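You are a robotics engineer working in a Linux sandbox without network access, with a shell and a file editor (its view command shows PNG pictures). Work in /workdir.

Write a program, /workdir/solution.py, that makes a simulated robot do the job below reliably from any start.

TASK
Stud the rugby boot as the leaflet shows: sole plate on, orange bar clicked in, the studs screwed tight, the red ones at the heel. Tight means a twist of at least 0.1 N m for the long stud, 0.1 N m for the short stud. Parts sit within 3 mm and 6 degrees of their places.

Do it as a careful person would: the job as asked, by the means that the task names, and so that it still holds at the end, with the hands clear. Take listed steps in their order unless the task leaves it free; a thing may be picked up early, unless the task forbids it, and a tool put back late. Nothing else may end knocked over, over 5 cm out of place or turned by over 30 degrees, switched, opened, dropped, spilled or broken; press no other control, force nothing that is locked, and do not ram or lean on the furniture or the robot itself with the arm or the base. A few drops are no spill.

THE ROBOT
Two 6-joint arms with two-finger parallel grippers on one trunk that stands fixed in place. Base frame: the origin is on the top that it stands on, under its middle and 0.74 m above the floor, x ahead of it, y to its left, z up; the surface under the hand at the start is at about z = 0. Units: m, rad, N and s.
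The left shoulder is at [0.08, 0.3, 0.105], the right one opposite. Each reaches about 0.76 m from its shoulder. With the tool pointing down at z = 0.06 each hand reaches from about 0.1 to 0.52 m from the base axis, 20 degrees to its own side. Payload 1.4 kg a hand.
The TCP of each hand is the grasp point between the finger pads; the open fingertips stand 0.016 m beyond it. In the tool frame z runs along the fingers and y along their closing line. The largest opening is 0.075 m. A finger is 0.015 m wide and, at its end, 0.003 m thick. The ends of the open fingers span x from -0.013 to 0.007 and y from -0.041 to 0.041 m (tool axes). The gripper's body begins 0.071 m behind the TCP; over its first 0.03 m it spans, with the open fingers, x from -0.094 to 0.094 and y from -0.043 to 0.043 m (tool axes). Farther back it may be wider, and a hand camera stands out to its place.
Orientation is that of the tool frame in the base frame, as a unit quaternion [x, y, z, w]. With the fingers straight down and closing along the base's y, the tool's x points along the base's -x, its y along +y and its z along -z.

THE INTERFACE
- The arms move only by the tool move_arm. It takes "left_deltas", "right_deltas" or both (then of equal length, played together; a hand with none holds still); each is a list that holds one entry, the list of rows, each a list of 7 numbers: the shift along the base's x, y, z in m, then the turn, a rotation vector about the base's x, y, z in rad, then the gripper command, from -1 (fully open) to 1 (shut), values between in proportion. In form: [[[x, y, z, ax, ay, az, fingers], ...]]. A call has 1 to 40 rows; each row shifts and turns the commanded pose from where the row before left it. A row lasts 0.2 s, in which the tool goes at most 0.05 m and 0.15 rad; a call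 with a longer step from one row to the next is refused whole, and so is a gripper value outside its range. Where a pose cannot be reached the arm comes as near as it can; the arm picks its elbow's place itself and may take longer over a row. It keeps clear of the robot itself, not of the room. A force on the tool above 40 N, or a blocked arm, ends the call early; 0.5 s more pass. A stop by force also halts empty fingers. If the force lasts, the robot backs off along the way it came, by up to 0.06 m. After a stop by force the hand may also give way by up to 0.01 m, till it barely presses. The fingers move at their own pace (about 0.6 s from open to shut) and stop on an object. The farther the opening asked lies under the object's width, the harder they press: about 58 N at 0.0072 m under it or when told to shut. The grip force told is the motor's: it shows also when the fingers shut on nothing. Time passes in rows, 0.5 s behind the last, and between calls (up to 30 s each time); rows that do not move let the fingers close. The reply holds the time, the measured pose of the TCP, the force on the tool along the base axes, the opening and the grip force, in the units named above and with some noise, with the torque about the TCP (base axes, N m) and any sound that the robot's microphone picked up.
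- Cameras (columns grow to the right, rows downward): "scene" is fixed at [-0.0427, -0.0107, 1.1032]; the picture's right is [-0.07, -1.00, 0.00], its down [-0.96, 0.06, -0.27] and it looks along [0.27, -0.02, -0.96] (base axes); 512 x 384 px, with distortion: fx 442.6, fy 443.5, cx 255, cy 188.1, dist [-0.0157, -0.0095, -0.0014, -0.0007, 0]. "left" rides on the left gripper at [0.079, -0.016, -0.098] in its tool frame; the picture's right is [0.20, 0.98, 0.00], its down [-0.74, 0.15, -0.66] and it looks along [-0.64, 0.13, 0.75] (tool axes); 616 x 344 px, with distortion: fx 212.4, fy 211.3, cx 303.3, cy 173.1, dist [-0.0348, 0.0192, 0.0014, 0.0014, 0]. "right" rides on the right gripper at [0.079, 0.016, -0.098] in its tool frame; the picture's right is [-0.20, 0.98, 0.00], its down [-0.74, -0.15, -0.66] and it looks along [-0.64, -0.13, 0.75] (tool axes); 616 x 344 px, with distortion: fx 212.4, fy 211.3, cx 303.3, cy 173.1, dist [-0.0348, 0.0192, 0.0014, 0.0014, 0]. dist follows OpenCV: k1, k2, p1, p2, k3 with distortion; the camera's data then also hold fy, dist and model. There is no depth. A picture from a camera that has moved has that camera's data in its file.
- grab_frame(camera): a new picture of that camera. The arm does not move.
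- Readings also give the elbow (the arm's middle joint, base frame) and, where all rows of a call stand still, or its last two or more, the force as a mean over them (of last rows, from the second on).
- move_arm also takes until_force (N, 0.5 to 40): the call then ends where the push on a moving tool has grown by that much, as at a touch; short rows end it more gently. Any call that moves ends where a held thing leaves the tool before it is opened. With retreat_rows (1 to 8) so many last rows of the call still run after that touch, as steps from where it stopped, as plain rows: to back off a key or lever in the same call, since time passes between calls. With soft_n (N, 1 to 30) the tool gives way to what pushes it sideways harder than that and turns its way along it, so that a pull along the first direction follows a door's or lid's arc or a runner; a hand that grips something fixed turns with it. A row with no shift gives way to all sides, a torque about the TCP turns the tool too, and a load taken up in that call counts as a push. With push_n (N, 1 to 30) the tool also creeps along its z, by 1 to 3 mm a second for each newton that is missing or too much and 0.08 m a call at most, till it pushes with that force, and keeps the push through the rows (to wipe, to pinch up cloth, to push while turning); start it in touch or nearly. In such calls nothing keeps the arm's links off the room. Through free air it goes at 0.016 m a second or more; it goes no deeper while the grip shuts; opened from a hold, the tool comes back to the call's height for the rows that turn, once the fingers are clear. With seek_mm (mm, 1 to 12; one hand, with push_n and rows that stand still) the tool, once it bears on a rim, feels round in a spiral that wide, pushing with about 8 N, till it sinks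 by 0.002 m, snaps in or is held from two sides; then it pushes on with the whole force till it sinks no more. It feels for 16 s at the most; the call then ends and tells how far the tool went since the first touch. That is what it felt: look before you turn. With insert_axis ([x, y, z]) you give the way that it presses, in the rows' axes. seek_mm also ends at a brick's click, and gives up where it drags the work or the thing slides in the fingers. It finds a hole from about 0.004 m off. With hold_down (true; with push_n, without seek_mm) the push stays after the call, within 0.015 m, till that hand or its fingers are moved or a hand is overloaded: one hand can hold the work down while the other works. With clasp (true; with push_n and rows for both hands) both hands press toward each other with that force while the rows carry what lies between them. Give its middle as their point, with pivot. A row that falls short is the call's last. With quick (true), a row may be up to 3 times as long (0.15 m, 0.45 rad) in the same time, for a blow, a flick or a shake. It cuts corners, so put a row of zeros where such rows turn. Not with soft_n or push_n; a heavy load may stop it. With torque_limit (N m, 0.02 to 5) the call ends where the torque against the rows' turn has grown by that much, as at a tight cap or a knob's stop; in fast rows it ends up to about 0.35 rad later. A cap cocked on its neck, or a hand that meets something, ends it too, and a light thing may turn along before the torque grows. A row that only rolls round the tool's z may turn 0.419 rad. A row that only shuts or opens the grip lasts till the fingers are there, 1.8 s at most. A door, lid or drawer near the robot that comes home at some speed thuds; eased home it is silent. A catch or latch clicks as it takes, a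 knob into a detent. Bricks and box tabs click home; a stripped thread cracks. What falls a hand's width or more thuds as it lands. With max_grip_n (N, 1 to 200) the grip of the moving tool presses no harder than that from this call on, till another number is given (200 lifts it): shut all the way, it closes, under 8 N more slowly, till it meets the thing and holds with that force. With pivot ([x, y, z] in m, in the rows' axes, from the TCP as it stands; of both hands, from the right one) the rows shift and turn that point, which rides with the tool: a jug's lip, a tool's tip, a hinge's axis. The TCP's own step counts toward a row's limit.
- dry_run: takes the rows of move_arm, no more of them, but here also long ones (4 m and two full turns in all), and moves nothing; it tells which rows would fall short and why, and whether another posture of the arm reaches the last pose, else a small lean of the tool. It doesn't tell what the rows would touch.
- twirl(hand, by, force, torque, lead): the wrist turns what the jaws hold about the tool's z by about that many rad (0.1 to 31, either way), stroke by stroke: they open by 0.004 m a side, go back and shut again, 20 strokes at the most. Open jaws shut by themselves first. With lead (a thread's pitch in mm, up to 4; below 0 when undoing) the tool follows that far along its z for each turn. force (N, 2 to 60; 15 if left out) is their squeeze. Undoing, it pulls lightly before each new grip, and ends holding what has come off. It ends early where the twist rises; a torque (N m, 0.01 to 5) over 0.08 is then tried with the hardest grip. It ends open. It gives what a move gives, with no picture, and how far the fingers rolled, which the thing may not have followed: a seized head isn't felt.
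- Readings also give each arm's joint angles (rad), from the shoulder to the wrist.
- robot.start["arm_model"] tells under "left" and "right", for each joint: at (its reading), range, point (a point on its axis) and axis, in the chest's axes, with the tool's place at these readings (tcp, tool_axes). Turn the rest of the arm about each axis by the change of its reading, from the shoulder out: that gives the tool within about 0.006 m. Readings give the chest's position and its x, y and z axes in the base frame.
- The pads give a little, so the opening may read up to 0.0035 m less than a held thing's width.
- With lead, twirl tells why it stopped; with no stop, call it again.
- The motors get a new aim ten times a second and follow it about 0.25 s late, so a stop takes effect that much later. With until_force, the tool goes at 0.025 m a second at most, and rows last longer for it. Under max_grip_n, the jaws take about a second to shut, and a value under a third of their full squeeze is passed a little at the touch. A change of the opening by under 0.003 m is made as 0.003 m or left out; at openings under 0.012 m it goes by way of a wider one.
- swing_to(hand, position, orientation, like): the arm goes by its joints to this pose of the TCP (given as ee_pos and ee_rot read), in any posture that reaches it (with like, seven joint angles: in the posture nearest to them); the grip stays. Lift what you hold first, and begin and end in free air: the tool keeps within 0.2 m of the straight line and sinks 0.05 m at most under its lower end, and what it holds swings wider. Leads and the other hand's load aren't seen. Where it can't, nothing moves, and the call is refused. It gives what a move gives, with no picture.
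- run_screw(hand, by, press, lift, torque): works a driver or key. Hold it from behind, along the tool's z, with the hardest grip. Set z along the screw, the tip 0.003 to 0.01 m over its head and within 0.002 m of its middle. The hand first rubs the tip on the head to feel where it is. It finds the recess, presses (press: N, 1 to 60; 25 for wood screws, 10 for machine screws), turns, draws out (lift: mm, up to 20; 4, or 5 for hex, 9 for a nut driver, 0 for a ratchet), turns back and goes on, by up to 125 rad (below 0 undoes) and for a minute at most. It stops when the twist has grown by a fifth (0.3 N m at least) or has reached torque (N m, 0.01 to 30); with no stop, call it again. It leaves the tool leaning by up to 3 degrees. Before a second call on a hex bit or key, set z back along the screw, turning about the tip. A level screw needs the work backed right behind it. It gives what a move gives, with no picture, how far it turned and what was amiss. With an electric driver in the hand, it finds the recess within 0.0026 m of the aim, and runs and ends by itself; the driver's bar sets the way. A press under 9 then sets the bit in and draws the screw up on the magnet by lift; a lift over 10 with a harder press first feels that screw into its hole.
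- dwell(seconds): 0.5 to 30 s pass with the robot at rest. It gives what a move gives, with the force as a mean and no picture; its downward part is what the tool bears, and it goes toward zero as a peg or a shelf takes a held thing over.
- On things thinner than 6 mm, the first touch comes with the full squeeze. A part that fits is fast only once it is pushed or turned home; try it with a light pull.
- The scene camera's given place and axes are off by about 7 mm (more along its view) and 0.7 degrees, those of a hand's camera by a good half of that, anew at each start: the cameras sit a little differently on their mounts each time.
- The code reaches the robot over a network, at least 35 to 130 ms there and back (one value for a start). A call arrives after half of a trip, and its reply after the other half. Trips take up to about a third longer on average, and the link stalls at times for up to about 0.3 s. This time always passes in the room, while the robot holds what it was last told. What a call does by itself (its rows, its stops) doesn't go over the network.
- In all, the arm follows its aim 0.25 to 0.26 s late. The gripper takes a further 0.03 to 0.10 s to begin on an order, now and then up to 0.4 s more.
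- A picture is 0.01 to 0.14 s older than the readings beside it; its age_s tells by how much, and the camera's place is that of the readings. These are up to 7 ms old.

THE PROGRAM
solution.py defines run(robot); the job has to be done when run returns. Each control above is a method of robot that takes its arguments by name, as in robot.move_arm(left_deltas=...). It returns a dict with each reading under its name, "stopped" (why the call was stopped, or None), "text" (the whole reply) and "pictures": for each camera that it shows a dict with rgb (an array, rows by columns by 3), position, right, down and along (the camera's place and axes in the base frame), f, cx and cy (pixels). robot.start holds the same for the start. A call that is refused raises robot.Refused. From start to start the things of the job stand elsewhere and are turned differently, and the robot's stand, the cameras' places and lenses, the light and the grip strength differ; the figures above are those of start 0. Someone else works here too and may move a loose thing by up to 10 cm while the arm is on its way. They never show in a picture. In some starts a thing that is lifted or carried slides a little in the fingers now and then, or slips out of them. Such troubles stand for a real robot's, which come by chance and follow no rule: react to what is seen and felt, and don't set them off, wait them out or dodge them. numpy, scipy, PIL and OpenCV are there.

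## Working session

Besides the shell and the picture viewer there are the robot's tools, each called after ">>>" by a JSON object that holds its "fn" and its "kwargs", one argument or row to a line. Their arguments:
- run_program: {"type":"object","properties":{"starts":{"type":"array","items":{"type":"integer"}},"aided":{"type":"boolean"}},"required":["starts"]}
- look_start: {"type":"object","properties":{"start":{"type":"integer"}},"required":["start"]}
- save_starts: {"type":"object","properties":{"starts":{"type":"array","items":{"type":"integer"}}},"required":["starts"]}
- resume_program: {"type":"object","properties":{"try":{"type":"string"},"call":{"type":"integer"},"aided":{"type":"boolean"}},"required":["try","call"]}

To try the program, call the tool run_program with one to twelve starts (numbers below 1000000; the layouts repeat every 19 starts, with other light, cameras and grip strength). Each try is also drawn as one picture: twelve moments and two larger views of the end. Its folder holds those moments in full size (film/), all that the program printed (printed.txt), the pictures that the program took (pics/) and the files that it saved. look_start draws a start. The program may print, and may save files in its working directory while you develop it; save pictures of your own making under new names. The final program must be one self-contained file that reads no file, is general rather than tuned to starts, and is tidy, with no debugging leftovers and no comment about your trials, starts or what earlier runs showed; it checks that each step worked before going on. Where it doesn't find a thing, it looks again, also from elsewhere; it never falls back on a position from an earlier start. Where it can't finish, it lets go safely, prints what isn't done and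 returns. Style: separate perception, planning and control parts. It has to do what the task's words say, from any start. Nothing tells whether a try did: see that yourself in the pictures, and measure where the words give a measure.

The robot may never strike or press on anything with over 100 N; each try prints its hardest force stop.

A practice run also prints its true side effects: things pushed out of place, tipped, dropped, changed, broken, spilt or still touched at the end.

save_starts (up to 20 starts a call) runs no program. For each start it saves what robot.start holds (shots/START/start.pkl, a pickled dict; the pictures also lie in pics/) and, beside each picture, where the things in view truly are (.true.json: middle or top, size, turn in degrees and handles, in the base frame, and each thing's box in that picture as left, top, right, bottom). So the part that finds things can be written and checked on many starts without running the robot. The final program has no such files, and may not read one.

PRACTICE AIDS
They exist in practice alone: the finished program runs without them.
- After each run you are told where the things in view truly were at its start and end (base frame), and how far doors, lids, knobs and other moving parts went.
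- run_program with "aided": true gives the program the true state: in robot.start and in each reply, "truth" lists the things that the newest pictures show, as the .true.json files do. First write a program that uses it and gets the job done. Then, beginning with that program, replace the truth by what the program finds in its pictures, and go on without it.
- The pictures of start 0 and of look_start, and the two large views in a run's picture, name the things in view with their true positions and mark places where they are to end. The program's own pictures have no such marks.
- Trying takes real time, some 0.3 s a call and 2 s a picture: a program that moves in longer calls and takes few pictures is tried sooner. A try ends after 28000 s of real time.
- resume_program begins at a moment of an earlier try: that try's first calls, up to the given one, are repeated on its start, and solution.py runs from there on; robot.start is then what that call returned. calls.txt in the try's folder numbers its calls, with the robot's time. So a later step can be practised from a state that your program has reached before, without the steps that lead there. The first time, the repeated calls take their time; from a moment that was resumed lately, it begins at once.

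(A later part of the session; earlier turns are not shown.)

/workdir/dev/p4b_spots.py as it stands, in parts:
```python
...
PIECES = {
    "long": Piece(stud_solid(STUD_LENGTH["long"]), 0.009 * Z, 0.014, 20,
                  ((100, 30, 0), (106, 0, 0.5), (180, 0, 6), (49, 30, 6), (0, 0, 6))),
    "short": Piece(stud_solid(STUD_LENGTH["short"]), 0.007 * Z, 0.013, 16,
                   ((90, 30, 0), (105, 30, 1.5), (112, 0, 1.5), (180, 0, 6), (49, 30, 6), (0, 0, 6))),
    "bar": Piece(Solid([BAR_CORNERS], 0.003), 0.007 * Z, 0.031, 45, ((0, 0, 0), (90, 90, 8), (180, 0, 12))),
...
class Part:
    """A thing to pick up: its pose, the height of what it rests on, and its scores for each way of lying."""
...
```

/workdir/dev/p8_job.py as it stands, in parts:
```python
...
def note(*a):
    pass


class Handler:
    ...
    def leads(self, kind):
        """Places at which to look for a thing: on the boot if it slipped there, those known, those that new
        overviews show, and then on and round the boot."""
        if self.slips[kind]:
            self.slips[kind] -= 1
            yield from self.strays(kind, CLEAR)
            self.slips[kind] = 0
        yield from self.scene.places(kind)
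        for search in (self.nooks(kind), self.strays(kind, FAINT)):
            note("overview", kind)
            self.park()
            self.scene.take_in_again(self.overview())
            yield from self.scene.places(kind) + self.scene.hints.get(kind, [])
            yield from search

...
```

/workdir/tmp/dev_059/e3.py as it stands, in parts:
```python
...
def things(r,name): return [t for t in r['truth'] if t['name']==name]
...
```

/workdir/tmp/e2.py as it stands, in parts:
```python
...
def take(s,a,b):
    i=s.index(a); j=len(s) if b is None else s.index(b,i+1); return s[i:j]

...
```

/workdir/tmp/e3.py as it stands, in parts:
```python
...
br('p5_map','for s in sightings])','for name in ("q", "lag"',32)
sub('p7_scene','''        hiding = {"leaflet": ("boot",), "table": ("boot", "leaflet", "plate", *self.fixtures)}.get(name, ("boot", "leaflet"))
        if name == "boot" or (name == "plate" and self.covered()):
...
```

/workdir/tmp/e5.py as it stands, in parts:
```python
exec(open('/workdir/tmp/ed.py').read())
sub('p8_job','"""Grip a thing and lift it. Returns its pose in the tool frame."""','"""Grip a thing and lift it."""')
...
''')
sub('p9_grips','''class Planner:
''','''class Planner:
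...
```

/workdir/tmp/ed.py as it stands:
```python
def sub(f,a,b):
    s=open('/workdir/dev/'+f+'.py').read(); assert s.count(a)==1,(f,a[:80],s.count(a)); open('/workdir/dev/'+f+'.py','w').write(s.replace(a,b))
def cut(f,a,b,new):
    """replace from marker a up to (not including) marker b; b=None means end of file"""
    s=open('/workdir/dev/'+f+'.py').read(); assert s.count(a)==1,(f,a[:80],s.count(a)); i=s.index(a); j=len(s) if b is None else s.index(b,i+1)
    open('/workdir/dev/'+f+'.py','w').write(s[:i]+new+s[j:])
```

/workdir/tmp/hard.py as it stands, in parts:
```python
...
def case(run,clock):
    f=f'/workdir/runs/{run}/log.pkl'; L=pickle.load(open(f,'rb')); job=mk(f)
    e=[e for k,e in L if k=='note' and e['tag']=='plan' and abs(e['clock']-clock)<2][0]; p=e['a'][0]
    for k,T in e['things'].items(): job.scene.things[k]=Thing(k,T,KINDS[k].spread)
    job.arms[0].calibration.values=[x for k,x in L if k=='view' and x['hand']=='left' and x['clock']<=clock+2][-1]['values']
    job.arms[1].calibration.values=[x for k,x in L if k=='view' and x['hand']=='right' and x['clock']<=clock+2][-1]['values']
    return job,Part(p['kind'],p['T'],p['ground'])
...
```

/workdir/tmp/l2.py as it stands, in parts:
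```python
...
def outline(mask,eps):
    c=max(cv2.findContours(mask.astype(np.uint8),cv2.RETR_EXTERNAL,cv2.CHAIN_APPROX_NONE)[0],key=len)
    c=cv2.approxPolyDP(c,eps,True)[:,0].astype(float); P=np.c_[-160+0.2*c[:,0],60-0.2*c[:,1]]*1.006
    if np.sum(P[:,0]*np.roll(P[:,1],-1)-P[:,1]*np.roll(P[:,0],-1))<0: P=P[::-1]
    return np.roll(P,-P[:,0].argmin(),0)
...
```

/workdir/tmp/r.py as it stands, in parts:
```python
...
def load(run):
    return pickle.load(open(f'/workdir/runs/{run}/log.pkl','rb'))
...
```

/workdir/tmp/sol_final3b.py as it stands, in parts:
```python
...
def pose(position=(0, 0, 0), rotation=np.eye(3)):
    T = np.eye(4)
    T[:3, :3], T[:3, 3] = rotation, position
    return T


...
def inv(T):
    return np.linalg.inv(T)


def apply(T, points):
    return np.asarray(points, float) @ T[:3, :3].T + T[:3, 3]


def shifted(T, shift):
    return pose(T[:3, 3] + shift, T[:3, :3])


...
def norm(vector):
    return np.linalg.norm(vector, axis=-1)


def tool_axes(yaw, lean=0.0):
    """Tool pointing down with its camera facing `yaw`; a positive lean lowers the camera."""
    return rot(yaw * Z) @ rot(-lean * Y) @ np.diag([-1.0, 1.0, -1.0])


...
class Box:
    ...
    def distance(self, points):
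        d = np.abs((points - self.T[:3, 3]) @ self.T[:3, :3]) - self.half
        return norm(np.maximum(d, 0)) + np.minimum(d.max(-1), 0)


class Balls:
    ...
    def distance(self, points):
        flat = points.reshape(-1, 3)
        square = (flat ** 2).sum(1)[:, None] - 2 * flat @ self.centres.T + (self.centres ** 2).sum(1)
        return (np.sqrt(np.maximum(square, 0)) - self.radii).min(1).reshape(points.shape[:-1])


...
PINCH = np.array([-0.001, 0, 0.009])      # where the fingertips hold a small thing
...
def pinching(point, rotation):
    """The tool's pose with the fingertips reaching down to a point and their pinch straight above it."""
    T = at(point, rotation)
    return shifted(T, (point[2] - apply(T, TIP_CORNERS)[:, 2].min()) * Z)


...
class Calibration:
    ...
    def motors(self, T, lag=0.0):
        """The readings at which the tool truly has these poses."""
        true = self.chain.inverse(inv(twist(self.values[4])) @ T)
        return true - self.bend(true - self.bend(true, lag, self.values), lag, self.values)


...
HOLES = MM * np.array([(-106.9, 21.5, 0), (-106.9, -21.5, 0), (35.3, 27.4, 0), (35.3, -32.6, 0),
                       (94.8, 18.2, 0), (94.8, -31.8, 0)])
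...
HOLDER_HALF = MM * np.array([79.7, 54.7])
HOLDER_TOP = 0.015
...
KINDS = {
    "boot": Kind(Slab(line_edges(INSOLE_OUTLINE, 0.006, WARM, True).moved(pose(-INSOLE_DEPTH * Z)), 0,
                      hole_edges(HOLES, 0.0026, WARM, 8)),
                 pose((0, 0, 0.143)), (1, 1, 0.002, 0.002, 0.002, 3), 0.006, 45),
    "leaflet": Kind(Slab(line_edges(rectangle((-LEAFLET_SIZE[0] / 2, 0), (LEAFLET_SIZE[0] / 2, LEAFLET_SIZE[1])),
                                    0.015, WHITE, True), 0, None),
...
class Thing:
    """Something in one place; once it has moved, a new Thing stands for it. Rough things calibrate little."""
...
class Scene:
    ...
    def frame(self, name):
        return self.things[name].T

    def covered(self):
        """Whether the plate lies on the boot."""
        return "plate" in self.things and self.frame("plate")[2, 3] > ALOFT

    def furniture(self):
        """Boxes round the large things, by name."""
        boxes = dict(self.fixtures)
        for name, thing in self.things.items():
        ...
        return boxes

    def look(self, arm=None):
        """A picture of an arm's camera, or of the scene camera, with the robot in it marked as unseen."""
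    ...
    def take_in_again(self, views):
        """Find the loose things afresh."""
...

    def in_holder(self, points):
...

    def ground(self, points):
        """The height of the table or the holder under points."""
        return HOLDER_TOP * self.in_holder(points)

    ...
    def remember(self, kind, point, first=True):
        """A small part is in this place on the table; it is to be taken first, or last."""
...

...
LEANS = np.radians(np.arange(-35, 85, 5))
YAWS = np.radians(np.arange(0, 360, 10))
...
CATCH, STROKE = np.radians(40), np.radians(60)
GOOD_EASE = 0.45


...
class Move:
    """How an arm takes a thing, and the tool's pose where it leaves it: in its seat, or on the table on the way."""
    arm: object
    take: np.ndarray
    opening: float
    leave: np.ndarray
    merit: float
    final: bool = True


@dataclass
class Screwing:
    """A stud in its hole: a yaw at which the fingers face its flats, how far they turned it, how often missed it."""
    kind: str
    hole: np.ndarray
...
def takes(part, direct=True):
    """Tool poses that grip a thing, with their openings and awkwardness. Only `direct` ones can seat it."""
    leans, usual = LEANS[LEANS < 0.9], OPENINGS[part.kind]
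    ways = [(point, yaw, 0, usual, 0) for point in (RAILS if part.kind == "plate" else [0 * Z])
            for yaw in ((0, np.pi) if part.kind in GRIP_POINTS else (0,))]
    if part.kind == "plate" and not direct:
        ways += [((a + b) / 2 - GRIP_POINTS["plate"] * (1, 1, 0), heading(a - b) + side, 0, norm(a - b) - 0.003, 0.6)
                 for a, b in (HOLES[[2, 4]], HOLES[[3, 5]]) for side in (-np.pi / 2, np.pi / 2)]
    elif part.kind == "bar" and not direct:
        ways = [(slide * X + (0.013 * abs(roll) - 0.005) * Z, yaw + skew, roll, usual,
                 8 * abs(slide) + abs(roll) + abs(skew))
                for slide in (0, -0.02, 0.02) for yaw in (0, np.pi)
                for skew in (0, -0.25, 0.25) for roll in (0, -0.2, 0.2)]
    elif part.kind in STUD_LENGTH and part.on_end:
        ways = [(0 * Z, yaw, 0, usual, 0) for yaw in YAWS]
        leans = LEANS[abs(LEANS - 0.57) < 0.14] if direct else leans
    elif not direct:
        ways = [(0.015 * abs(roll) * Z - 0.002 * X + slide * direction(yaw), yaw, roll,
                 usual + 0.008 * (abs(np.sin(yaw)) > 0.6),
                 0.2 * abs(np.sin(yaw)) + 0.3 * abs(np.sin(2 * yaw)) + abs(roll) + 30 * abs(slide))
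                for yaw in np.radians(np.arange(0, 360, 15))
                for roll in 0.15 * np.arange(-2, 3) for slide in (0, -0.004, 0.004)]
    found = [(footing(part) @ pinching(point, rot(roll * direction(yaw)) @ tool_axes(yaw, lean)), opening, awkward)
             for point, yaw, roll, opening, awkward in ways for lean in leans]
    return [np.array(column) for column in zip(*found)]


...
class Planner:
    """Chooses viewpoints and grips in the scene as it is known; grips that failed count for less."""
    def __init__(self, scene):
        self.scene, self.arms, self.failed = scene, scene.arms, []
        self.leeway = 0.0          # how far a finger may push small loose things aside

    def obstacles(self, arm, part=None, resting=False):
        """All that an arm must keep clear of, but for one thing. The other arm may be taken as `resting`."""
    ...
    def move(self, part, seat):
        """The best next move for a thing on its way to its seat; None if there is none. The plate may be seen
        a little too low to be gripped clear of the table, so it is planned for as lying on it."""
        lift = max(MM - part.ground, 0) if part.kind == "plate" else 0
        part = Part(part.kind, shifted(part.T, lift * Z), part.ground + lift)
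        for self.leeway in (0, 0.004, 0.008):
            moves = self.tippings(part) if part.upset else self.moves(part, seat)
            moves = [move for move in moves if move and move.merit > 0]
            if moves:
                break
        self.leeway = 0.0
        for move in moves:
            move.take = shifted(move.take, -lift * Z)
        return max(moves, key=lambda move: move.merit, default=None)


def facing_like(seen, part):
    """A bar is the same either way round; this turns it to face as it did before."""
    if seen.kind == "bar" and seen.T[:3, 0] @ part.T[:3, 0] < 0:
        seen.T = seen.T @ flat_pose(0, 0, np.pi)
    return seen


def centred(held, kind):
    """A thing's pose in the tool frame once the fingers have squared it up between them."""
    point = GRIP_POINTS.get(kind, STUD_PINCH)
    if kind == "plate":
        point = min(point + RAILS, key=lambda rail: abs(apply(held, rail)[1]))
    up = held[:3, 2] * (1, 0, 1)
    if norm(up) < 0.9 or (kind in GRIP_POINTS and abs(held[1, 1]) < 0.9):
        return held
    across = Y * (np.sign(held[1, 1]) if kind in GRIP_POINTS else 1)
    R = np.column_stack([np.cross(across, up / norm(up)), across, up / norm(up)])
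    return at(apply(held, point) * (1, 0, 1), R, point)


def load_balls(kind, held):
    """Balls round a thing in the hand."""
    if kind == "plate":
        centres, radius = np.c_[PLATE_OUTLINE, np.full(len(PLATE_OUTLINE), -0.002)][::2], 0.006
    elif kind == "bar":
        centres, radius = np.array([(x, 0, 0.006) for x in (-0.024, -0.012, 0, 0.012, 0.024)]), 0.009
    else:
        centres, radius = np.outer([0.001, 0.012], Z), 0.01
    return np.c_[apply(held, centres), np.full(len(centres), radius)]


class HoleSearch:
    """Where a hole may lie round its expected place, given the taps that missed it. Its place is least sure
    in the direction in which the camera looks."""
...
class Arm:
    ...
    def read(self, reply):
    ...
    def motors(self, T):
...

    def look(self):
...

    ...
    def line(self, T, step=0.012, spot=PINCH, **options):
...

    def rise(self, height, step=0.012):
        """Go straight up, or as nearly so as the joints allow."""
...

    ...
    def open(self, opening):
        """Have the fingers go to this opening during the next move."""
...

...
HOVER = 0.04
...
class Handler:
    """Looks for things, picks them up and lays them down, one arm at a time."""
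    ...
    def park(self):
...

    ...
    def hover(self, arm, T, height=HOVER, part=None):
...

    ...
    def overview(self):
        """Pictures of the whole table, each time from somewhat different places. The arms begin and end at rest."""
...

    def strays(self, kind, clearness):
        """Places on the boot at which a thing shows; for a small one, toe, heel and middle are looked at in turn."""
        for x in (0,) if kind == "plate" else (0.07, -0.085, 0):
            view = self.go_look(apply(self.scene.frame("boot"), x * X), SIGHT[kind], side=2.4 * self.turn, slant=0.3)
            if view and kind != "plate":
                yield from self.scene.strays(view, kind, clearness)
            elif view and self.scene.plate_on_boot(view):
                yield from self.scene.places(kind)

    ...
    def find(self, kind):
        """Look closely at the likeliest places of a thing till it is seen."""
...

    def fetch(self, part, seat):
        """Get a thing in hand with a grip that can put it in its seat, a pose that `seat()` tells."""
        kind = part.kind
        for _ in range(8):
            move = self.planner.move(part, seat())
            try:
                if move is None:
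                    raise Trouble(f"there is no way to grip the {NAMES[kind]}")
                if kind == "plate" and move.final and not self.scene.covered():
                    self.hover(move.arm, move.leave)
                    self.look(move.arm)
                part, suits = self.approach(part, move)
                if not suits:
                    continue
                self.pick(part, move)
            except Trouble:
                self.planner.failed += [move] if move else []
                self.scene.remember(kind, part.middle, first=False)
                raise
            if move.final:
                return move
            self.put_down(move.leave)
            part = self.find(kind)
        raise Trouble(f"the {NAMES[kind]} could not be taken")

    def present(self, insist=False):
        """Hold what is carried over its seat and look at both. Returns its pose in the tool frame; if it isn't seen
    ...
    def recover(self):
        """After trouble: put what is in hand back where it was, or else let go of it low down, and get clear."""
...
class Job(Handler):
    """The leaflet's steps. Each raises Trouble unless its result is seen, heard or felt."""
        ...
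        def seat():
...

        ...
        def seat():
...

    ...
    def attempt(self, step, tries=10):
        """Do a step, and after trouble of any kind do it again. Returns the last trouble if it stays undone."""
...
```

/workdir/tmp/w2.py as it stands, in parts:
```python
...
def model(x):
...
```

```bash
cd /workdir && cp -r dev tmp/dev_ctx14 && cat > tmp/e1.py <<'E'
exec(open('/workdir/tmp/ed.py').read())
sub('p9_grips','''GOOD_EASE = 0.45
''','''GOOD_EASE, POOR_EASE = 0.45, 0.1
SHOVE, SHOVE_OPENING = 0.025, 0.012          # how far the holder may be pushed aside, and with what fingers
''')
sub('p9_grips','''    final: bool = True

''','''    final: bool = True


class Shove(Move):
    """The fingers go from the one pose to the other, and push the holder before them."""

''')
sub('p9_grips','''for roll in 0.15 * np.arange(-2, 3) for slide in (0, -0.004, 0.004)]''',
 '''for roll in 0.15 * np.arange(-2, 3) for slide in (0, -0.004, 0.004) if abs(slide * np.sin(yaw)) < 0.003]''')
sub('p9_grips','''        self.leeway = 0.0          # how far a finger may push small loose things aside
''','''        self.leeway = 0.0          # how far a finger may push small loose things aside
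        self.shoved = False          # once is all that the holder is pushed, so that it stays near its place
''')
sub('p9_grips','''        return max(moves, key=lambda move: move.merit, default=None)


def facing_like''','''        return max(moves, key=lambda move: move.merit, default=None)

    def shove(self, part, seat, merit):
        """A push of the holder away from a thing beside it, if that makes for a move of far more merit."""
        holder = self.scene.things["holder"]
        T, beside = holder.T, apply(inv(holder.T), part.middle)[:2]
        k = (abs(beside) - HOLDER_HALF).argmax()
        if not 0 < abs(beside[k]) - HOLDER_HALF[k] < 0.04:
            return None
        way, gap = -np.sign(beside[k]) * T[:3, k], 0.014
        middle = T[:3, 3] - (HOLDER_HALF[k] + gap) * way + (0.006 - HOLDER_TOP) * Z
        tools, off = map(np.array, zip(*[(pinching(middle + off * T[:3, 1 - k], tool_axes(yaw, lean)), off)
                                         for off in 0.01 * np.arange(-2, 3) for yaw in YAWS for lean in LEANS[2:13]]))
        leaves = pose((SHOVE + gap / 2) * way) @ tools
        before = [self.ease(arm, tools, SHOVE_OPENING) for arm in self.arms]
        holder.T = shifted(T, SHOVE * way)
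        ease = np.minimum(before, [self.ease(arm, leaves, SHOVE_OPENING, Part("holder", T, 0)) for arm in self.arms])
        rim = apply(holder.T, KINDS["holder"].model.rim.points)
        room = min(box.distance(rim).min() for name, boxes in self.scene.furniture().items() if name != "holder"
                   for box in boxes)
        move, holder.T = self.move(part, seat), T
        i, j = np.unravel_index((ease.clip(max=1) - 15 * abs(off)).argmax(), ease.shape)
        if room > 0.004 and ease[i, j] > POOR_EASE and move and move.merit > 2 * merit:
            return Shove(self.arms[i], tools[j], SHOVE_OPENING, leaves[j], ease[i, j], False)
        return None

    def next_move(self, part, seat):
        """The best move for a thing or, if that is poor, perhaps a push that makes room for it."""
        move = self.move(part, seat)
        merit = move.merit if move else 0
        if merit < POOR_EASE and part.kind in PIECES and "holder" in self.scene.things and not self.shoved:
            return self.shove(part, seat, merit) or move
        return move


def facing_like''')
sub('p8_job','''            note("overview", kind)
            self.park()
            self.scene.take_in_again(self.overview())
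''','''            note("overview", kind)
            self.survey_again()
''')
sub('p8_job','''    def strays(self, kind, clearness):
        """Places on the boot''','''    def survey_again(self):
        self.park()
        self.scene.take_in_again(self.overview())

    def strays(self, kind, clearness):
        """Places on the boot''')
sub('p8_job','''    def fetch(self, part, seat):''','''    def shove(self, move):
        """Push the holder aside, unless it is no longer where it was."""
        arm, before = move.arm, self.scene.frame("holder")
        arm.open(move.opening)
        self.hover(arm, move.take)
        self.look(arm)
        if norm(apply(self.scene.frame("holder") @ inv(before), move.take[:3, 3]) - move.take[:3, 3]) < 0.006:
            arm.line(move.take, 0.005)
            self.planner.shoved = True
            arm.line(move.leave, 0.004, touching=True)
            arm.line(shifted(move.leave, 0.3 * (move.take - move.leave)[:3, 3]), 0.004)
            arm.rise(HOVER, 0.01)
        self.survey_again()

    def fetch(self, part, seat):''')
sub('p8_job','''            move = self.planner.move(part, seat())
''','''            move = self.planner.next_move(part, seat())
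''')
sub('p8_job','''                if kind == "plate" and move.final and not self.scene.covered():
''','''                if isinstance(move, Shove):
                    self.shove(move)
                    part = self.find(kind)
                    continue
                if kind == "plate" and move.final and not self.scene.covered():
''')
E
python tmp/e1.py; grep -n "class Slab" -A28 dev/p3_vision.py; grep -n "class Edges" -A16 dev/p3_vision.py; grep -n "class Thing" -A22 dev/p5_map.py; grep -n "class Part" -A40 dev/p4b_spots.py
```

```text
134:class Slab:
135-    """A flat thing: its outline, which shows at its lower side where its wall is in sight, and its marks."""
136-
137-    def __init__(self, outline, thickness, marks):
138-        self.outline, self.thickness, self.marks = outline, thickness, marks
139-
140-    def seen_from(self, eye):
141-        points, along, colour = self.outline.parts()
142-        walled = (np.cross(along, Z) * (eye - points)).sum(1) > 0
143-        outline = Edges(points - self.thickness * walled[:, None] * Z, along, colour)
144-        return outline if self.marks is None else outline + self.marks
145-
146-
147-class Solid:
148-    """A small thing made of convex pieces. Creases show wherever they face the eye, soft edges only in outline."""
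149-
150-    def __init__(self, pieces, spacing):
151-        self.corners, self.planes, edges, faces = np.vstack(pieces), [], [], []
152-        for corners in pieces:
153-            hull = ConvexHull(corners)
154-            self.planes.append(np.unique(hull.equations.round(6), axis=0))
155-            for face, neighbours in enumerate(hull.neighbors):
156-                for k, other in enumerate(neighbours):
157-                    sides = hull.equations[[face, other]]
158-                    if other > face and sides[0, :3] @ sides[1, :3] < 0.9999:
159-                        edges.append(line_edges(corners[np.delete(hull.simplices[face], k)], spacing))
160-                        faces += [sides] * len(edges[-1].points)
161-        self.edges, self.faces = sum(edges[1:], edges[0]), np.array(faces)
162-        self.crease = (self.faces[:, 0, :3] * self.faces[:, 1, :3]).sum(1) < 0.7
93:class Edges:
94-    """Points on edges, the stretch that each stands for, and the colour by which its left outshines its right."""
95-
96-    def __init__(self, points, along, colour):
97-        self.points, self.along, self.colour = points, along, np.broadcast_to(colour, points.shape)
98-
99-    def __add__(self, other):
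100-        return Edges(*(np.vstack(pair) for pair in zip(self.parts(), other.parts())))
101-
102-    def __getitem__(self, which):
103-        return Edges(*(part[which] for part in self.parts()))
104-
105-    def parts(self):
106-        return self.points, self.along, self.colour
107-
108-    def moved(self, T):
109-        return Edges(apply(T, self.points), self.along @ T[:3, :3].T, self.colour)
7:class Thing:
8-    """Something in one place; once it has moved, a new Thing stands for it. Rough things calibrate little."""
9-
10-    def __init__(self, name, rest, spread, rough=1):
11-        self.name, self.T, self.rest, self.spread, self.rough = name, rest, rest, np.array(spread, float), rough
12-
13-
14-class Sighting:
15-    """A fit as a measurement. Without a thing it is one of the fingers, and tells how the camera is mounted."""
16-
17-    SLOP = np.array([0.0002] * 3 + [0.0012] * 3)          # what the calibration leaves open of a camera's pose
18-
19-    def __init__(self, view, fit, thing=None):
20-        self.calibration, self.q, self.lag, self.thing = view.calibration, view.q, view.lag, thing
21-        self.back = inv(fit.M)
22-        R, lever = self.back[:3, :3], np.cross(self.back[:3, 3], self.back[:3, :3].T).T
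23-        slop = np.block([[R, lever], [0 * R, R]]) * self.SLOP * (0 if thing is None else thing.rough)
24-        self.whiten = np.linalg.inv(np.linalg.cholesky(fit.cover + slop @ slop.T))
25-
26-
27-class Map:
28-    """All sightings so far, with the cameras' calibrations that they bear on."""
29-
55:class Part:
56-    """A thing to pick up: its pose, the height of what it rests on, and its scores for each way of lying."""
57-    kind: str
58-    T: np.ndarray
59-    ground: float
60-    score: float = 0.0
61-    evidence: np.ndarray = 0.0
62-
63-    @property
64-    def middle(self):
65-        return apply(self.T, PIECES[self.kind].middle if self.kind in PIECES else (0, 0, 0))
66-
67-    @property
68-    def tilt(self):
69-        return np.arccos(np.clip(self.T[2, 2], -1, 1))
70-
71-    @property
72-    def on_end(self):
73-        return abs(self.T[2, 2]) > 0.95
74-
75-    @property
76-    def upset(self):
77-        """Whether it lies so that no grip can seat it."""
78-        return self.T[2, 2] < (-0.95 if self.kind in STUD_LENGTH else 0.5)
79-
80-
81-def pixel_shifts(view, point, reach):
82-    """A grid of shifts in the picture that covers so many metres round a point."""
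83-    count = reach * view.focal[0] / norm(point - view.camera[:3, 3])
84-    steps = np.arange(-np.ceil(count), count + 1, max(1, count // 10))
85-    return np.stack(np.meshgrid(steps, steps), axis=-1).reshape(-1, 2)
86-
87-
88-def locate(view, kind, point, ground, rests, reach, evidence=0.0):
89-    """The part near a point, in the likeliest of these rest poses; `evidence` is from an earlier look."""
90-    piece, to_camera, eye = PIECES[kind], inv(view.camera), view.camera[:3, 3]
91-    shifts, yaws = pixel_shifts(view, point, reach), np.radians(np.arange(0, 360, 6))
92-    poses = [to_camera @ flat_pose(*point[:2], yaw, ground) for yaw in yaws]
93-    scores = np.array([scan([view], Placed(piece.model, rest), poses, shifts) - doubt for rest, doubt in rests])
94-    evidence = evidence + scores.max(2)
95-    i, k = np.unravel_index(evidence.argmax(), evidence.shape)
```

```bash
cd /workdir && cat > tmp/e2.py <<'E'
exec(open('/workdir/tmp/ed.py').read())
cut('p9_grips','''    def shove(self, part, seat, merit):''','''    def next_move(self''','''    def shove(self, part, seat, merit):
        """A push of the holder away from a thing beside it, if that makes for a move of far more merit."""
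        T = self.scene.frame("holder")
        beside = apply(inv(T), part.middle)[:2]
        k = (abs(beside) - HOLDER_HALF).argmax()
        if not 0 < abs(beside[k]) - HOLDER_HALF[k] < 0.04:
            return None
        way, gap = -np.sign(beside[k]) * T[:3, k], 0.014
        middle = T[:3, 3] - (HOLDER_HALF[k] + gap) * way + (0.006 - HOLDER_TOP) * Z
        tools, off = map(np.array, zip(*[(pinching(middle + off * T[:3, 1 - k], tool_axes(yaw, lean)), off)
                                         for off in 0.01 * np.arange(-2, 3) for yaw in YAWS for lean in LEANS[2:13]]))
        after = Planner(self.scene.with_holder_shifted(SHOVE * way))
        ease = np.array([np.minimum(self.ease(arm, tools, SHOVE_OPENING),
                                    after.ease(arm, pose(SHOVE * way) @ tools, SHOVE_OPENING)) for arm in self.arms])
        i, j = np.unravel_index((ease.clip(max=1) - 15 * abs(off)).argmax(), ease.shape)
        rim, move = apply(after.scene.frame("holder"), KINDS["holder"].model.outline.points), after.move(part, seat)
        room = min(box.distance(rim).min() for name, boxes in self.scene.furniture().items() if name != "holder"
                   for box in boxes)
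        if room > 0.004 and ease[i, j] > POOR_EASE and move and move.merit > 2 * merit:
            leave = shifted(tools[j], (SHOVE + 0.6 * gap) * way)
            return Shove(self.arms[i], tools[j], SHOVE_OPENING, leave, ease[i, j], False)
        return None

''')
sub('p7_scene','''    def ground(self, points):''','''    def with_holder_shifted(self, shift):
        """The scene as it would be with the holder, and what stands in it, shifted."""
        scene = copy.copy(self)
        scene.things = {**self.things, "holder": Thing("holder", shifted(self.frame("holder"), shift), ())}
        scene.spots = {kind: [spot + shift * self.in_holder(spot) for spot in own] for kind, own in self.spots.items()}
        return scene

    def ground(self, points):''')
E
python tmp/e2.py && ./mk && cat > tmp/h3.py <<'E'
import sys; sys.path.insert(0,'/workdir/tmp')
from hard import *
np.set_printoptions(precision=3,suppress=True,linewidth=200)
def show(tag,m,part):
    if m is None: print('   ',tag,None); return
    print('   ',tag,type(m).__name__,m.arm.hand,'merit %.3f'%m.merit,m.final,'open %.3f'%m.opening,'z',m.take[:3,2],'x',m.take[:3,0],'pinch',apply(inv(H),apply(m.take,PINCH)),'q',m.arm.motors(m.take),flush=True)
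for run,clock in (('063_start214',581),('063_start214',736),('062_start214',556)):
    job,part=case(run,clock); P=job.planner; H=job.scene.frame('holder').copy(); seat=job.scene.frame('plate')@pose(HOLES[1])
    job.scene.spots['short']=[np.array(p) for p in ([0.206,-0.162,0.027],[0.183,-0.208,0.027],[0.394,-0.296,0.012],[0.439,-0.31,0.012])]
    job.scene.remember('long',part.middle)
    print(run,clock,part.middle,'in holder',apply(inv(H),part.middle))
    t=time.time(); m=P.next_move(part,seat); show('%.1fs'%(time.time()-t),m,part)
E
python tmp/h3.py
```

```text
063_start214 581 [ 0.133 -0.231  0.008] in holder [ 0.042 -0.063 -0.007]
    4.9s Shove left merit 1.224 False open 0.012 z [-0.272 -0.324 -0.906] x [ 0.583  0.694 -0.423] pinch [ 0.    -0.069  0.001] q [-1.352  0.769  1.143  0.931 -0.346 -0.867]
063_start214 736 [ 0.123 -0.252  0.008] in holder [ 0.065 -0.067 -0.008]
    12.4s None
062_start214 556 [ 0.134 -0.24   0.008] in holder [ 0.047 -0.059 -0.006]
    7.4s Shove right merit 1.500 False open 0.012 z [ 0.259  0.    -0.966] x [-0.966  0.    -0.259] pinch [ 0.    -0.069  0.   ] q [ 0.919 -0.558  2.599  0.955 -0.201 -0.893]
```

```bash
cd /workdir && python - <<'E'
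exec(open('/workdir/tmp/ed.py').read())
sub('p9_grips','(0.006 - HOLDER_TOP) * Z','(0.004 - HOLDER_TOP) * Z')
E
cat > tmp/lowm.py <<'E'
import pickle,sys,glob,numpy as np
np.set_printoptions(precision=3,suppress=True,linewidth=200)
for pre in sys.argv[1:]:
  for f in sorted(glob.glob(f'runs/{pre}_start*/log.pkl')):
    L=pickle.load(open(f,'rb')); n=int(f.split('start')[1].split('/')[0]); out=[]
    for k,e in L:
        if k=='note' and e['tag']=='plan':
            p,m=e['a']
            if m is None or m['merit']<0.13:
                H=e['things'].get('holder'); loc=(np.linalg.inv(H)@np.r_[p['middle'],1])[:2] if H is not None else None
                out.append('%s %s m=%s gap=%.3f'%(p['kind'],p['middle'],m and round(m['merit'],3),(abs(loc)-[0.0797,0.0547]).max()))
    print(pre,n,'L',n%19,out[:4],flush=True)
E
python tmp/lowm.py 043 063 2>&1 | cut -c1-260
cat > dev/y12.py <<'E'

# only the studs near the holder: fetch each red one to over the boot, then put it back
def work(robot):
    job=Job(robot); job.attempt(job.survey)
    def one():
        job.scene.spots['long'].sort(key=lambda p:norm(p[:2]-(0.13,-0.24)))
        move=job.fetch(job.find('long'),lambda: job.scene.frame('boot')@pose(HOLES[1]))
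        job.present(); note('got it'); job.recover()
    print('result',job.attempt(one,4),'shoved',job.planner.shoved)
    job.attempt(job.park)
E
./mk dev/y12.py
```

```text
043 76 L 0 []
043 77 L 1 []
043 78 L 2 ['plate [ 0.735 -0.157  0.017] m=0.084 gap=0.407']
043 80 L 4 []
043 81 L 5 ['long [ 0.132 -0.231  0.009] m=0.053 gap=0.010', 'long [ 0.132 -0.231  0.009] m=0.029 gap=0.010']
043 82 L 6 []
043 83 L 7 []
043 84 L 8 []
043 88 L 12 []
043 92 L 16 ['short [ 0.256 -0.291  0.009] m=0.072 gap=0.009']
043 93 L 17 []
043 94 L 18 []
063 209 L 0 []
063 210 L 1 []
063 212 L 3 []
063 213 L 4 []
063 214 L 5 ['long [ 0.133 -0.231  0.008] m=0.038 gap=0.008', 'long [ 0.132 -0.23   0.008] m=0.029 gap=0.009', 'long [ 0.123 -0.253  0.012] m=None gap=0.014', 'long [ 0.123 -0.252  0.008] m=None gap=0.013']
063 215 L 6 ['long [ 0.142 -0.29   0.008] m=0.02 gap=0.122']
063 216 L 7 []
063 217 L 8 []
063 219 L 10 []
063 222 L 13 []
063 225 L 16 ['short [ 0.25  -0.29   0.009] m=0.072 gap=0.009']
063 226 L 17 ['long [ 0.138 -0.257  0.008] m=0.087 gap=0.088']
```

```bash
cd /workdir && cat > dev/y12.py <<'E'

# only the hard studs: fetch one to over the boot, then put it back
def work(robot):
    job=Job(robot); job.attempt(job.survey)
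    hard=[('long',(0.13,-0.232)),('short',(0.253,-0.29)),('long',(0.142,-0.29)),('long',(0.135,-0.256))]
    _,kind,where=min((norm(p[:2]-w),k,w) for k,w in hard for p in job.scene.spots[k])
    def one():
        part=job.find(kind)
        move=job.fetch(part,lambda: job.scene.frame('boot')@pose(HOLES[1]))
        job.present(); note('got it'); job.recover()
    _places=job.scene.places
    job.scene.places=lambda k: sorted(_places(k),key=lambda p:norm(p[:2]-where)) if k==kind and not STAGED else _places(k)
    print('result',job.attempt(one,4),'shoved',job.planner.shoved)
    job.attempt(job.park)
STAGED=[]; _pd=Handler.put_down
def put_down(s,T): STAGED.append(1); return _pd(s,T)
Handler.put_down=put_down
E
./mk dev/y12.py
```

```text
(no output)
```

>>> {"fn": "run_program", "kwargs": {
  "starts": [5,24,43,62,214,16,35,225,6,25,44,215],
  "aided": true
}}

```text
start 5: the program ran to its end; ended at 278 s after 106 calls; force stops 0; side effects: none; picture: runs/065_start5/film.png
truly, at the start (base frame, m): sole plate middle [0.411, 0.406, 0.015], turned -26.0 degrees; torsion bar middle [0.279, 0.244, 0.007], turned -178.0 degrees; long stud middle [0.343, -0.141, 0.009], turned 94.0 degrees; long stud middle [0.13, -0.232, 0.009], turned 115.0 degrees; short stud middle [0.206, -0.162, 0.02], turned -116.0 degrees; short stud middle [0.183, -0.208, 0.02], turned -116.0 degrees; short stud middle [0.394, -0.296, 0.009], turned 180.0 degrees; short stud middle [0.439, -0.31, 0.009], turned 39.0 degrees; sole plate rest middle [0.413, 0.41, 0.006], turned -26.0 degrees; stud holder middle [0.207, -0.22, 0.008], turned -116.0 degrees; leaflet middle [0.555, -0.02, 0.133], turned -101.0 degrees
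truly, at the end (base frame, m): sole plate middle [0.411, 0.406, 0.015], turned -26.0 degrees; torsion bar middle [0.279, 0.244, 0.007], turned -178.0 degrees; long stud middle [0.343, -0.141, 0.009], turned 94.0 degrees; long stud middle [0.139, -0.137, 0.009], turned 97.0 degrees; short stud middle [0.228, -0.175, 0.02], turned -118.0 degrees; short stud middle [0.203, -0.221, 0.02], turned -119.0 degrees; short stud middle [0.394, -0.296, 0.009], turned 180.0 degrees; short stud middle [0.439, -0.31, 0.009], turned 39.0 degrees; sole plate rest middle [0.413, 0.41, 0.006], turned -26.0 degrees; stud holder middle [0.226, -0.234, 0.008], turned -119.0 degrees
result None shoved True

start 24: the program ran to its end; ended at 313 s after 122 calls; force stops 0; side effects: none; picture: runs/065_start24/film.png
truly, at the start (base frame, m): sole plate middle [0.411, 0.406, 0.015], turned -26.0 degrees; torsion bar middle [0.279, 0.244, 0.007], turned -178.0 degrees; long stud middle [0.343, -0.141, 0.009], turned 94.0 degrees; long stud middle [0.13, -0.232, 0.009], turned 115.0 degrees; short stud middle [0.206, -0.162, 0.02], turned -116.0 degrees; short stud middle [0.183, -0.208, 0.02], turned -116.0 degrees; short stud middle [0.394, -0.296, 0.009], turned 180.0 degrees; short stud middle [0.439, -0.31, 0.009], turned 39.0 degrees; sole plate rest middle [0.413, 0.41, 0.006], turned -26.0 degrees; stud holder middle [0.207, -0.22, 0.008], turned -116.0 degrees; leaflet middle [0.555, -0.02, 0.133], turned -101.0 degrees
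truly, at the end (base frame, m): sole plate middle [0.411, 0.406, 0.015], turned -26.0 degrees; torsion bar middle [0.279, 0.244, 0.007], turned -178.0 degrees; long stud middle [0.343, -0.141, 0.009], turned 94.0 degrees; long stud middle [0.138, -0.137, 0.009], turned 103.0 degrees; short stud middle [0.231, -0.176, 0.02], turned -120.0 degrees; short stud middle [0.205, -0.221, 0.02], turned -120.0 degrees; short stud middle [0.394, -0.296, 0.009], turned 180.0 degrees; short stud middle [0.439, -0.31, 0.009], turned 39.0 degrees; sole plate rest middle [0.413, 0.41, 0.006], turned -26.0 degrees; stud holder middle [0.228, -0.235, 0.008], turned -120.0 degrees
result None shoved True

start 43: the program ran to its end; ended at 275 s after 106 calls; force stops 0; side effects: none; picture: runs/065_start43/film.png
truly, at the start (base frame, m): sole plate middle [0.411, 0.406, 0.015], turned -26.0 degrees; torsion bar middle [0.279, 0.244, 0.007], turned -178.0 degrees; long stud middle [0.343, -0.141, 0.009], turned 94.0 degrees; long stud middle [0.13, -0.232, 0.009], turned 115.0 degrees; short stud middle [0.206, -0.162, 0.02], turned -116.0 degrees; short stud middle [0.183, -0.208, 0.02], turned -116.0 degrees; short stud middle [0.394, -0.296, 0.009], turned 180.0 degrees; short stud middle [0.439, -0.31, 0.009], turned 39.0 degrees; sole plate rest middle [0.413, 0.41, 0.006], turned -26.0 degrees; stud holder middle [0.207, -0.22, 0.008], turned -116.0 degrees; leaflet middle [0.555, -0.02, 0.133], turned -101.0 degrees
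truly, at the end (base frame, m): sole plate middle [0.411, 0.406, 0.015], turned -26.0 degrees; torsion bar middle [0.279, 0.244, 0.007], turned -178.0 degrees; long stud middle [0.343, -0.141, 0.009], turned 94.0 degrees; long stud middle [0.136, -0.141, 0.009], turned 83.0 degrees; short stud middle [0.229, -0.174, 0.02], turned -118.0 degrees; short stud middle [0.204, -0.22, 0.02], turned -118.0 degrees; short stud middle [0.394, -0.296, 0.009], turned 180.0 degrees; short stud middle [0.439, -0.31, 0.009], turned 39.0 degrees; sole plate rest middle [0.413, 0.41, 0.006], turned -26.0 degrees; stud holder middle [0.228, -0.233, 0.008], turned -118.0 degrees
result None shoved True

start 62: the program ran to its end; ended at 311 s after 123 calls; force stops 0; side effects: none; picture: runs/065_start62/film.png
truly, at the start (base frame, m): sole plate middle [0.411, 0.406, 0.015], turned -26.0 degrees; torsion bar middle [0.279, 0.244, 0.007], turned -178.0 degrees; long stud middle [0.343, -0.141, 0.009], turned 94.0 degrees; short stud middle [0.206, -0.162, 0.02], turned -116.0 degrees; short stud middle [0.183, -0.208, 0.02], turned -116.0 degrees; short stud middle [0.394, -0.296, 0.009], turned 180.0 degrees; short stud middle [0.439, -0.31, 0.009], turned 39.0 degrees; sole plate rest middle [0.413, 0.41, 0.006], turned -26.0 degrees; stud holder middle [0.207, -0.22, 0.008], turned -116.0 degrees; leaflet middle [0.555, -0.02, 0.133], turned -101.0 degrees
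truly, at the end (base frame, m): sole plate middle [0.411, 0.406, 0.015], turned -26.0 degrees; torsion bar middle [0.279, 0.244, 0.007], turned -178.0 degrees; long stud middle [0.143, -0.137, 0.009], turned 91.0 degrees; short stud middle [0.232, -0.175, 0.02], turned -119.0 degrees; short stud middle [0.207, -0.22, 0.02], turned -119.0 degrees; short stud middle [0.394, -0.296, 0.009], turned 180.0 degrees; short stud middle [0.439, -0.31, 0.009], turned 39.0 degrees; sole plate rest middle [0.413, 0.41, 0.006], turned -26.0 degrees; stud holder middle [0.23, -0.234, 0.008], turned -119.0 degrees
result None shoved True

start 214: the program ran to its end; ended at 328 s after 136 calls; force stops 0; side effects: none; picture: runs/065_start214/film.png
truly, at the start (base frame, m): sole plate middle [0.411, 0.406, 0.015], turned -26.0 degrees; torsion bar middle [0.279, 0.244, 0.007], turned -178.0 degrees; long stud middle [0.343, -0.141, 0.009], turned 94.0 degrees; long stud middle [0.13, -0.232, 0.009], turned 115.0 degrees; short stud middle [0.206, -0.162, 0.02], turned -116.0 degrees; short stud middle [0.183, -0.208, 0.02], turned -116.0 degrees; short stud middle [0.394, -0.296, 0.009], turned 180.0 degrees; short stud middle [0.439, -0.31, 0.009], turned 39.0 degrees; sole plate rest middle [0.413, 0.41, 0.006], turned -26.0 degrees; stud holder middle [0.207, -0.22, 0.008], turned -116.0 degrees; leaflet middle [0.555, -0.02, 0.133], turned -101.0 degrees
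truly, at the end (base frame, m): sole plate middle [0.411, 0.406, 0.015], turned -26.0 degrees; torsion bar middle [0.279, 0.244, 0.007], turned -178.0 degrees; long stud middle [0.137, -0.138, 0.009], turned 99.0 degrees; short stud middle [0.223, -0.17, 0.02], turned -115.0 degrees; short stud middle [0.202, -0.217, 0.02], turned -115.0 degrees; short stud middle [0.394, -0.296, 0.009], turned 180.0 degrees; short stud middle [0.439, -0.31, 0.009], turned 39.0 degrees; sole plate rest middle [0.413, 0.41, 0.006], turned -26.0 degrees; stud holder middle [0.226, -0.229, 0.008], turned -115.0 degrees
result None shoved True

start 16: the program ran to its end; ended at 249 s after 101 calls; force stops 0; side effects: none; picture: runs/065_start16/film.png
truly, at the start (base frame, m): sole plate middle [0.389, 0.276, 0.015], turned -19.0 degrees; torsion bar middle [0.192, -0.034, 0.007], turned -91.0 degrees; long stud middle [0.461, -0.176, 0.009], turned 25.0 degrees; long stud middle [0.155, -0.373, 0.009], turned -63.0 degrees; short stud middle [0.191, -0.146, 0.009], turned 12.0 degrees; short stud middle [0.256, -0.294, 0.01], turned 124.0 degrees; short stud middle [0.524, -0.318, 0.009], turned -65.0 degrees; short stud middle [0.343, -0.457, 0.009], turned 55.0 degrees; sole plate rest middle [0.39, 0.279, 0.006], turned -19.0 degrees; stud holder middle [0.32, -0.33, 0.008], turned -90.0 degrees; leaflet middle [0.649, -0.064, 0.133], turned -97.0 degrees
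truly, at the end (base frame, m): sole plate middle [0.389, 0.276, 0.015], turned -19.0 degrees; torsion bar middle [0.192, -0.034, 0.007], turned -91.0 degrees; long stud middle [0.461, -0.176, 0.009], turned 25.0 degrees; long stud middle [0.155, -0.373, 0.009], turned -63.0 degrees; short stud middle [0.191, -0.146, 0.009], turned 12.0 degrees; short stud middle [0.238, -0.36, 0.009], turned -88.0 degrees; short stud middle [0.524, -0.318, 0.009], turned -65.0 degrees; short stud middle [0.343, -0.457, 0.009], turned 55.0 degrees; stud holder middle [0.343, -0.325, 0.008], turned -84.0 degrees; sole plate rest middle [0.39, 0.279, 0.006], turned -19.0 degrees
result None shoved True

start 35: the program ran to its end; ended at 245 s after 102 calls; force stops 0; side effects: none; picture: runs/065_start35/film.png
truly, at the start (base frame, m): sole plate middle [0.389, 0.276, 0.015], turned -19.0 degrees; torsion bar middle [0.192, -0.034, 0.007], turned -91.0 degrees; long stud middle [0.461, -0.176, 0.009], turned 25.0 degrees; long stud middle [0.155, -0.373, 0.009], turned -63.0 degrees; short stud middle [0.191, -0.146, 0.009], turned 12.0 degrees; short stud middle [0.256, -0.294, 0.01], turned 124.0 degrees; short stud middle [0.524, -0.318, 0.009], turned -65.0 degrees; short stud middle [0.343, -0.457, 0.009], turned 55.0 degrees; sole plate rest middle [0.39, 0.279, 0.006], turned -19.0 degrees; stud holder middle [0.32, -0.33, 0.008], turned -90.0 degrees; leaflet middle [0.649, -0.064, 0.133], turned -97.0 degrees
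truly, at the end (base frame, m): sole plate middle [0.389, 0.276, 0.015], turned -19.0 degrees; torsion bar middle [0.192, -0.034, 0.007], turned -91.0 degrees; long stud middle [0.461, -0.176, 0.009], turned 25.0 degrees; long stud middle [0.155, -0.373, 0.009], turned -63.0 degrees; short stud middle [0.191, -0.146, 0.009], turned 12.0 degrees; short stud middle [0.238, -0.361, 0.009], turned -120.0 degrees; short stud middle [0.524, -0.318, 0.009], turned -65.0 degrees; short stud middle [0.343, -0.457, 0.009], turned 55.0 degrees; stud holder middle [0.341, -0.325, 0.008], turned -84.0 degrees; sole plate rest middle [0.39, 0.279, 0.006], turned -19.0 degrees
result None shoved True

start 225: the program ran to its end; ended at 239 s after 100 calls; force stops 0; side effects: none; picture: runs/065_start225/film.png
truly, at the start (base frame, m): sole plate middle [0.389, 0.276, 0.015], turned -19.0 degrees; torsion bar middle [0.192, -0.034, 0.007], turned -91.0 degrees; long stud middle [0.461, -0.176, 0.009], turned 25.0 degrees; long stud middle [0.155, -0.373, 0.009], turned -63.0 degrees; short stud middle [0.191, -0.146, 0.009], turned 12.0 degrees; short stud middle [0.256, -0.294, 0.01], turned 124.0 degrees; short stud middle [0.524, -0.318, 0.009], turned -65.0 degrees; short stud middle [0.343, -0.457, 0.009], turned 55.0 degrees; sole plate rest middle [0.39, 0.279, 0.006], turned -19.0 degrees; stud holder middle [0.32, -0.33, 0.008], turned -90.0 degrees; leaflet middle [0.649, -0.064, 0.133], turned -97.0 degrees
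truly, at the end (base frame, m): sole plate middle [0.389, 0.276, 0.015], turned -19.0 degrees; torsion bar middle [0.192, -0.034, 0.007], turned -91.0 degrees; long stud middle [0.461, -0.176, 0.009], turned 25.0 degrees; long stud middle [0.155, -0.373, 0.009], turned -63.0 degrees; short stud middle [0.191, -0.146, 0.009], turned 12.0 degrees; short stud middle [0.237, -0.315, 0.009], turned -90.0 degrees; short stud middle [0.524, -0.318, 0.009], turned -65.0 degrees; short stud middle [0.343, -0.457, 0.009], turned 55.0 degrees; stud holder middle [0.343, -0.325, 0.008], turned -83.0 degrees; sole plate rest middle [0.39, 0.279, 0.006], turned -19.0 degrees
result None shoved True

start 6: the program ran to its end; ended at 172 s after 80 calls; force stops 0; side effects: none; picture: runs/065_start6/film.png
truly, at the start (base frame, m): sole plate middle [0.347, 0.271, 0.015], turned 0.0 degrees; torsion bar middle [0.291, 0.182, 0.007], turned -26.0 degrees; long stud middle [0.347, -0.228, 0.022], turned -90.0 degrees; long stud middle [0.146, -0.289, 0.009], turned -117.0 degrees; short stud middle [0.248, -0.106, 0.009], turned -77.0 degrees; short stud middle [0.439, -0.242, 0.009], turned 122.0 degrees; short stud middle [0.473, -0.424, 0.009], turned -108.0 degrees; sole plate rest middle [0.347, 0.274, 0.006], turned 0.0 degrees; stud holder middle [0.32, -0.28, 0.008], turned -90.0 degrees; leaflet middle [0.717, -0.013, 0.133], turned -84.0 degrees
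truly, at the end (base frame, m): sole plate middle [0.347, 0.271, 0.015], turned 0.0 degrees; torsion bar middle [0.291, 0.182, 0.007], turned -26.0 degrees; long stud middle [0.347, -0.229, 0.022], turned -82.0 degrees; long stud middle [0.234, -0.402, 0.009], turned -58.0 degrees; short stud middle [0.248, -0.106, 0.009], turned -77.0 degrees; short stud middle [0.157, -0.342, 0.009], turned -36.0 degrees; short stud middle [0.439, -0.242, 0.009], turned 122.0 degrees; short stud middle [0.473, -0.424, 0.009], turned -108.0 degrees; stud holder middle [0.319, -0.281, 0.008], turned -90.0 degrees; sole plate rest middle [0.347, 0.274, 0.006], turned 0.0 degrees
result None shoved False

start 25: the program ran to its end; ended at 184 s after 74 calls; force stops 0; side effects: none; picture: runs/065_start25/film.png
truly, at the start (base frame, m): sole plate middle [0.347, 0.271, 0.015], turned 0.0 degrees; long stud middle [0.347, -0.228, 0.022], turned -90.0 degrees; long stud middle [0.146, -0.289, 0.009], turned -117.0 degrees; short stud middle [0.248, -0.106, 0.009], turned -77.0 degrees; short stud middle [0.157, -0.342, 0.009], turned -36.0 degrees; short stud middle [0.439, -0.242, 0.009], turned 122.0 degrees; short stud middle [0.473, -0.424, 0.009], turned -108.0 degrees; sole plate rest middle [0.347, 0.274, 0.006], turned 0.0 degrees; stud holder middle [0.32, -0.28, 0.008], turned -90.0 degrees; leaflet middle [0.717, -0.013, 0.133], turned -84.0 degrees
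truly, at the end (base frame, m): sole plate middle [0.347, 0.271, 0.015], turned 0.0 degrees; torsion bar middle [0.291, 0.182, 0.007], turned -26.0 degrees; long stud middle [0.347, -0.228, 0.022], turned -90.0 degrees; long stud middle [0.228, -0.41, 0.009], turned -26.0 degrees; short stud middle [0.248, -0.106, 0.009], turned -77.0 degrees; short stud middle [0.157, -0.342, 0.009], turned -36.0 degrees; short stud middle [0.439, -0.242, 0.009], turned 122.0 degrees; short stud middle [0.473, -0.424, 0.009], turned -108.0 degrees; stud holder middle [0.32, -0.28, 0.008], turned -90.0 degrees; sole plate rest middle [0.347, 0.274, 0.006], turned 0.0 degrees
result None shoved False

start 44: the program ran to its end; ended at 180 s after 75 calls; force stops 0; side effects: none; picture: runs/065_start44/film.png
truly, at the start (base frame, m): sole plate middle [0.347, 0.271, 0.015], turned 0.0 degrees; long stud middle [0.347, -0.228, 0.022], turned -90.0 degrees; long stud middle [0.146, -0.289, 0.009], turned -117.0 degrees; short stud middle [0.248, -0.106, 0.009], turned -77.0 degrees; short stud middle [0.157, -0.342, 0.009], turned -36.0 degrees; short stud middle [0.439, -0.242, 0.009], turned 122.0 degrees; short stud middle [0.473, -0.424, 0.009], turned -108.0 degrees; sole plate rest middle [0.347, 0.274, 0.006], turned 0.0 degrees; stud holder middle [0.32, -0.28, 0.008], turned -90.0 degrees; leaflet middle [0.717, -0.013, 0.133], turned -84.0 degrees
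truly, at the end (base frame, m): sole plate middle [0.347, 0.271, 0.015], turned 0.0 degrees; long stud middle [0.347, -0.228, 0.022], turned -79.0 degrees; long stud middle [0.212, -0.411, 0.009], turned 73.0 degrees; short stud middle [0.248, -0.106, 0.009], turned -77.0 degrees; short stud middle [0.122, -0.418, 0.009], turned -68.0 degrees; short stud middle [0.439, -0.242, 0.009], turned 122.0 degrees; short stud middle [0.473, -0.424, 0.009], turned -108.0 degrees; stud holder middle [0.32, -0.28, 0.008], turned -90.0 degrees
result None shoved False

start 215: the program ran to its end; ended at 165 s after 72 calls; force stops 0; side effects: none; picture: runs/065_start215/film.png
truly, at the start (base frame, m): sole plate middle [0.347, 0.271, 0.015], turned 0.0 degrees; long stud middle [0.347, -0.228, 0.022], turned -90.0 degrees; long stud middle [0.146, -0.289, 0.009], turned -117.0 degrees; short stud middle [0.248, -0.106, 0.009], turned -77.0 degrees; short stud middle [0.157, -0.342, 0.009], turned -36.0 degrees; short stud middle [0.439, -0.242, 0.009], turned 122.0 degrees; short stud middle [0.473, -0.424, 0.009], turned -108.0 degrees; sole plate rest middle [0.347, 0.274, 0.006], turned 0.0 degrees; stud holder middle [0.32, -0.28, 0.008], turned -90.0 degrees; leaflet middle [0.717, -0.013, 0.133], turned -84.0 degrees
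truly, at the end (base frame, m): sole plate middle [0.347, 0.271, 0.015], turned 0.0 degrees; torsion bar middle [0.291, 0.182, 0.007], turned -26.0 degrees; long stud middle [0.347, -0.228, 0.022], turned -90.0 degrees; long stud middle [0.232, -0.408, 0.009], turned -28.0 degrees; short stud middle [0.248, -0.106, 0.009], turned -77.0 degrees; short stud middle [0.157, -0.342, 0.009], turned -36.0 degrees; short stud middle [0.439, -0.242, 0.009], turned 122.0 degrees; short stud middle [0.473, -0.424, 0.009], turned -108.0 degrees; stud holder middle [0.32, -0.28, 0.008], turned -90.0 degrees; sole plate rest middle [0.347, 0.274, 0.006], turned 0.0 degrees
result None shoved False
```

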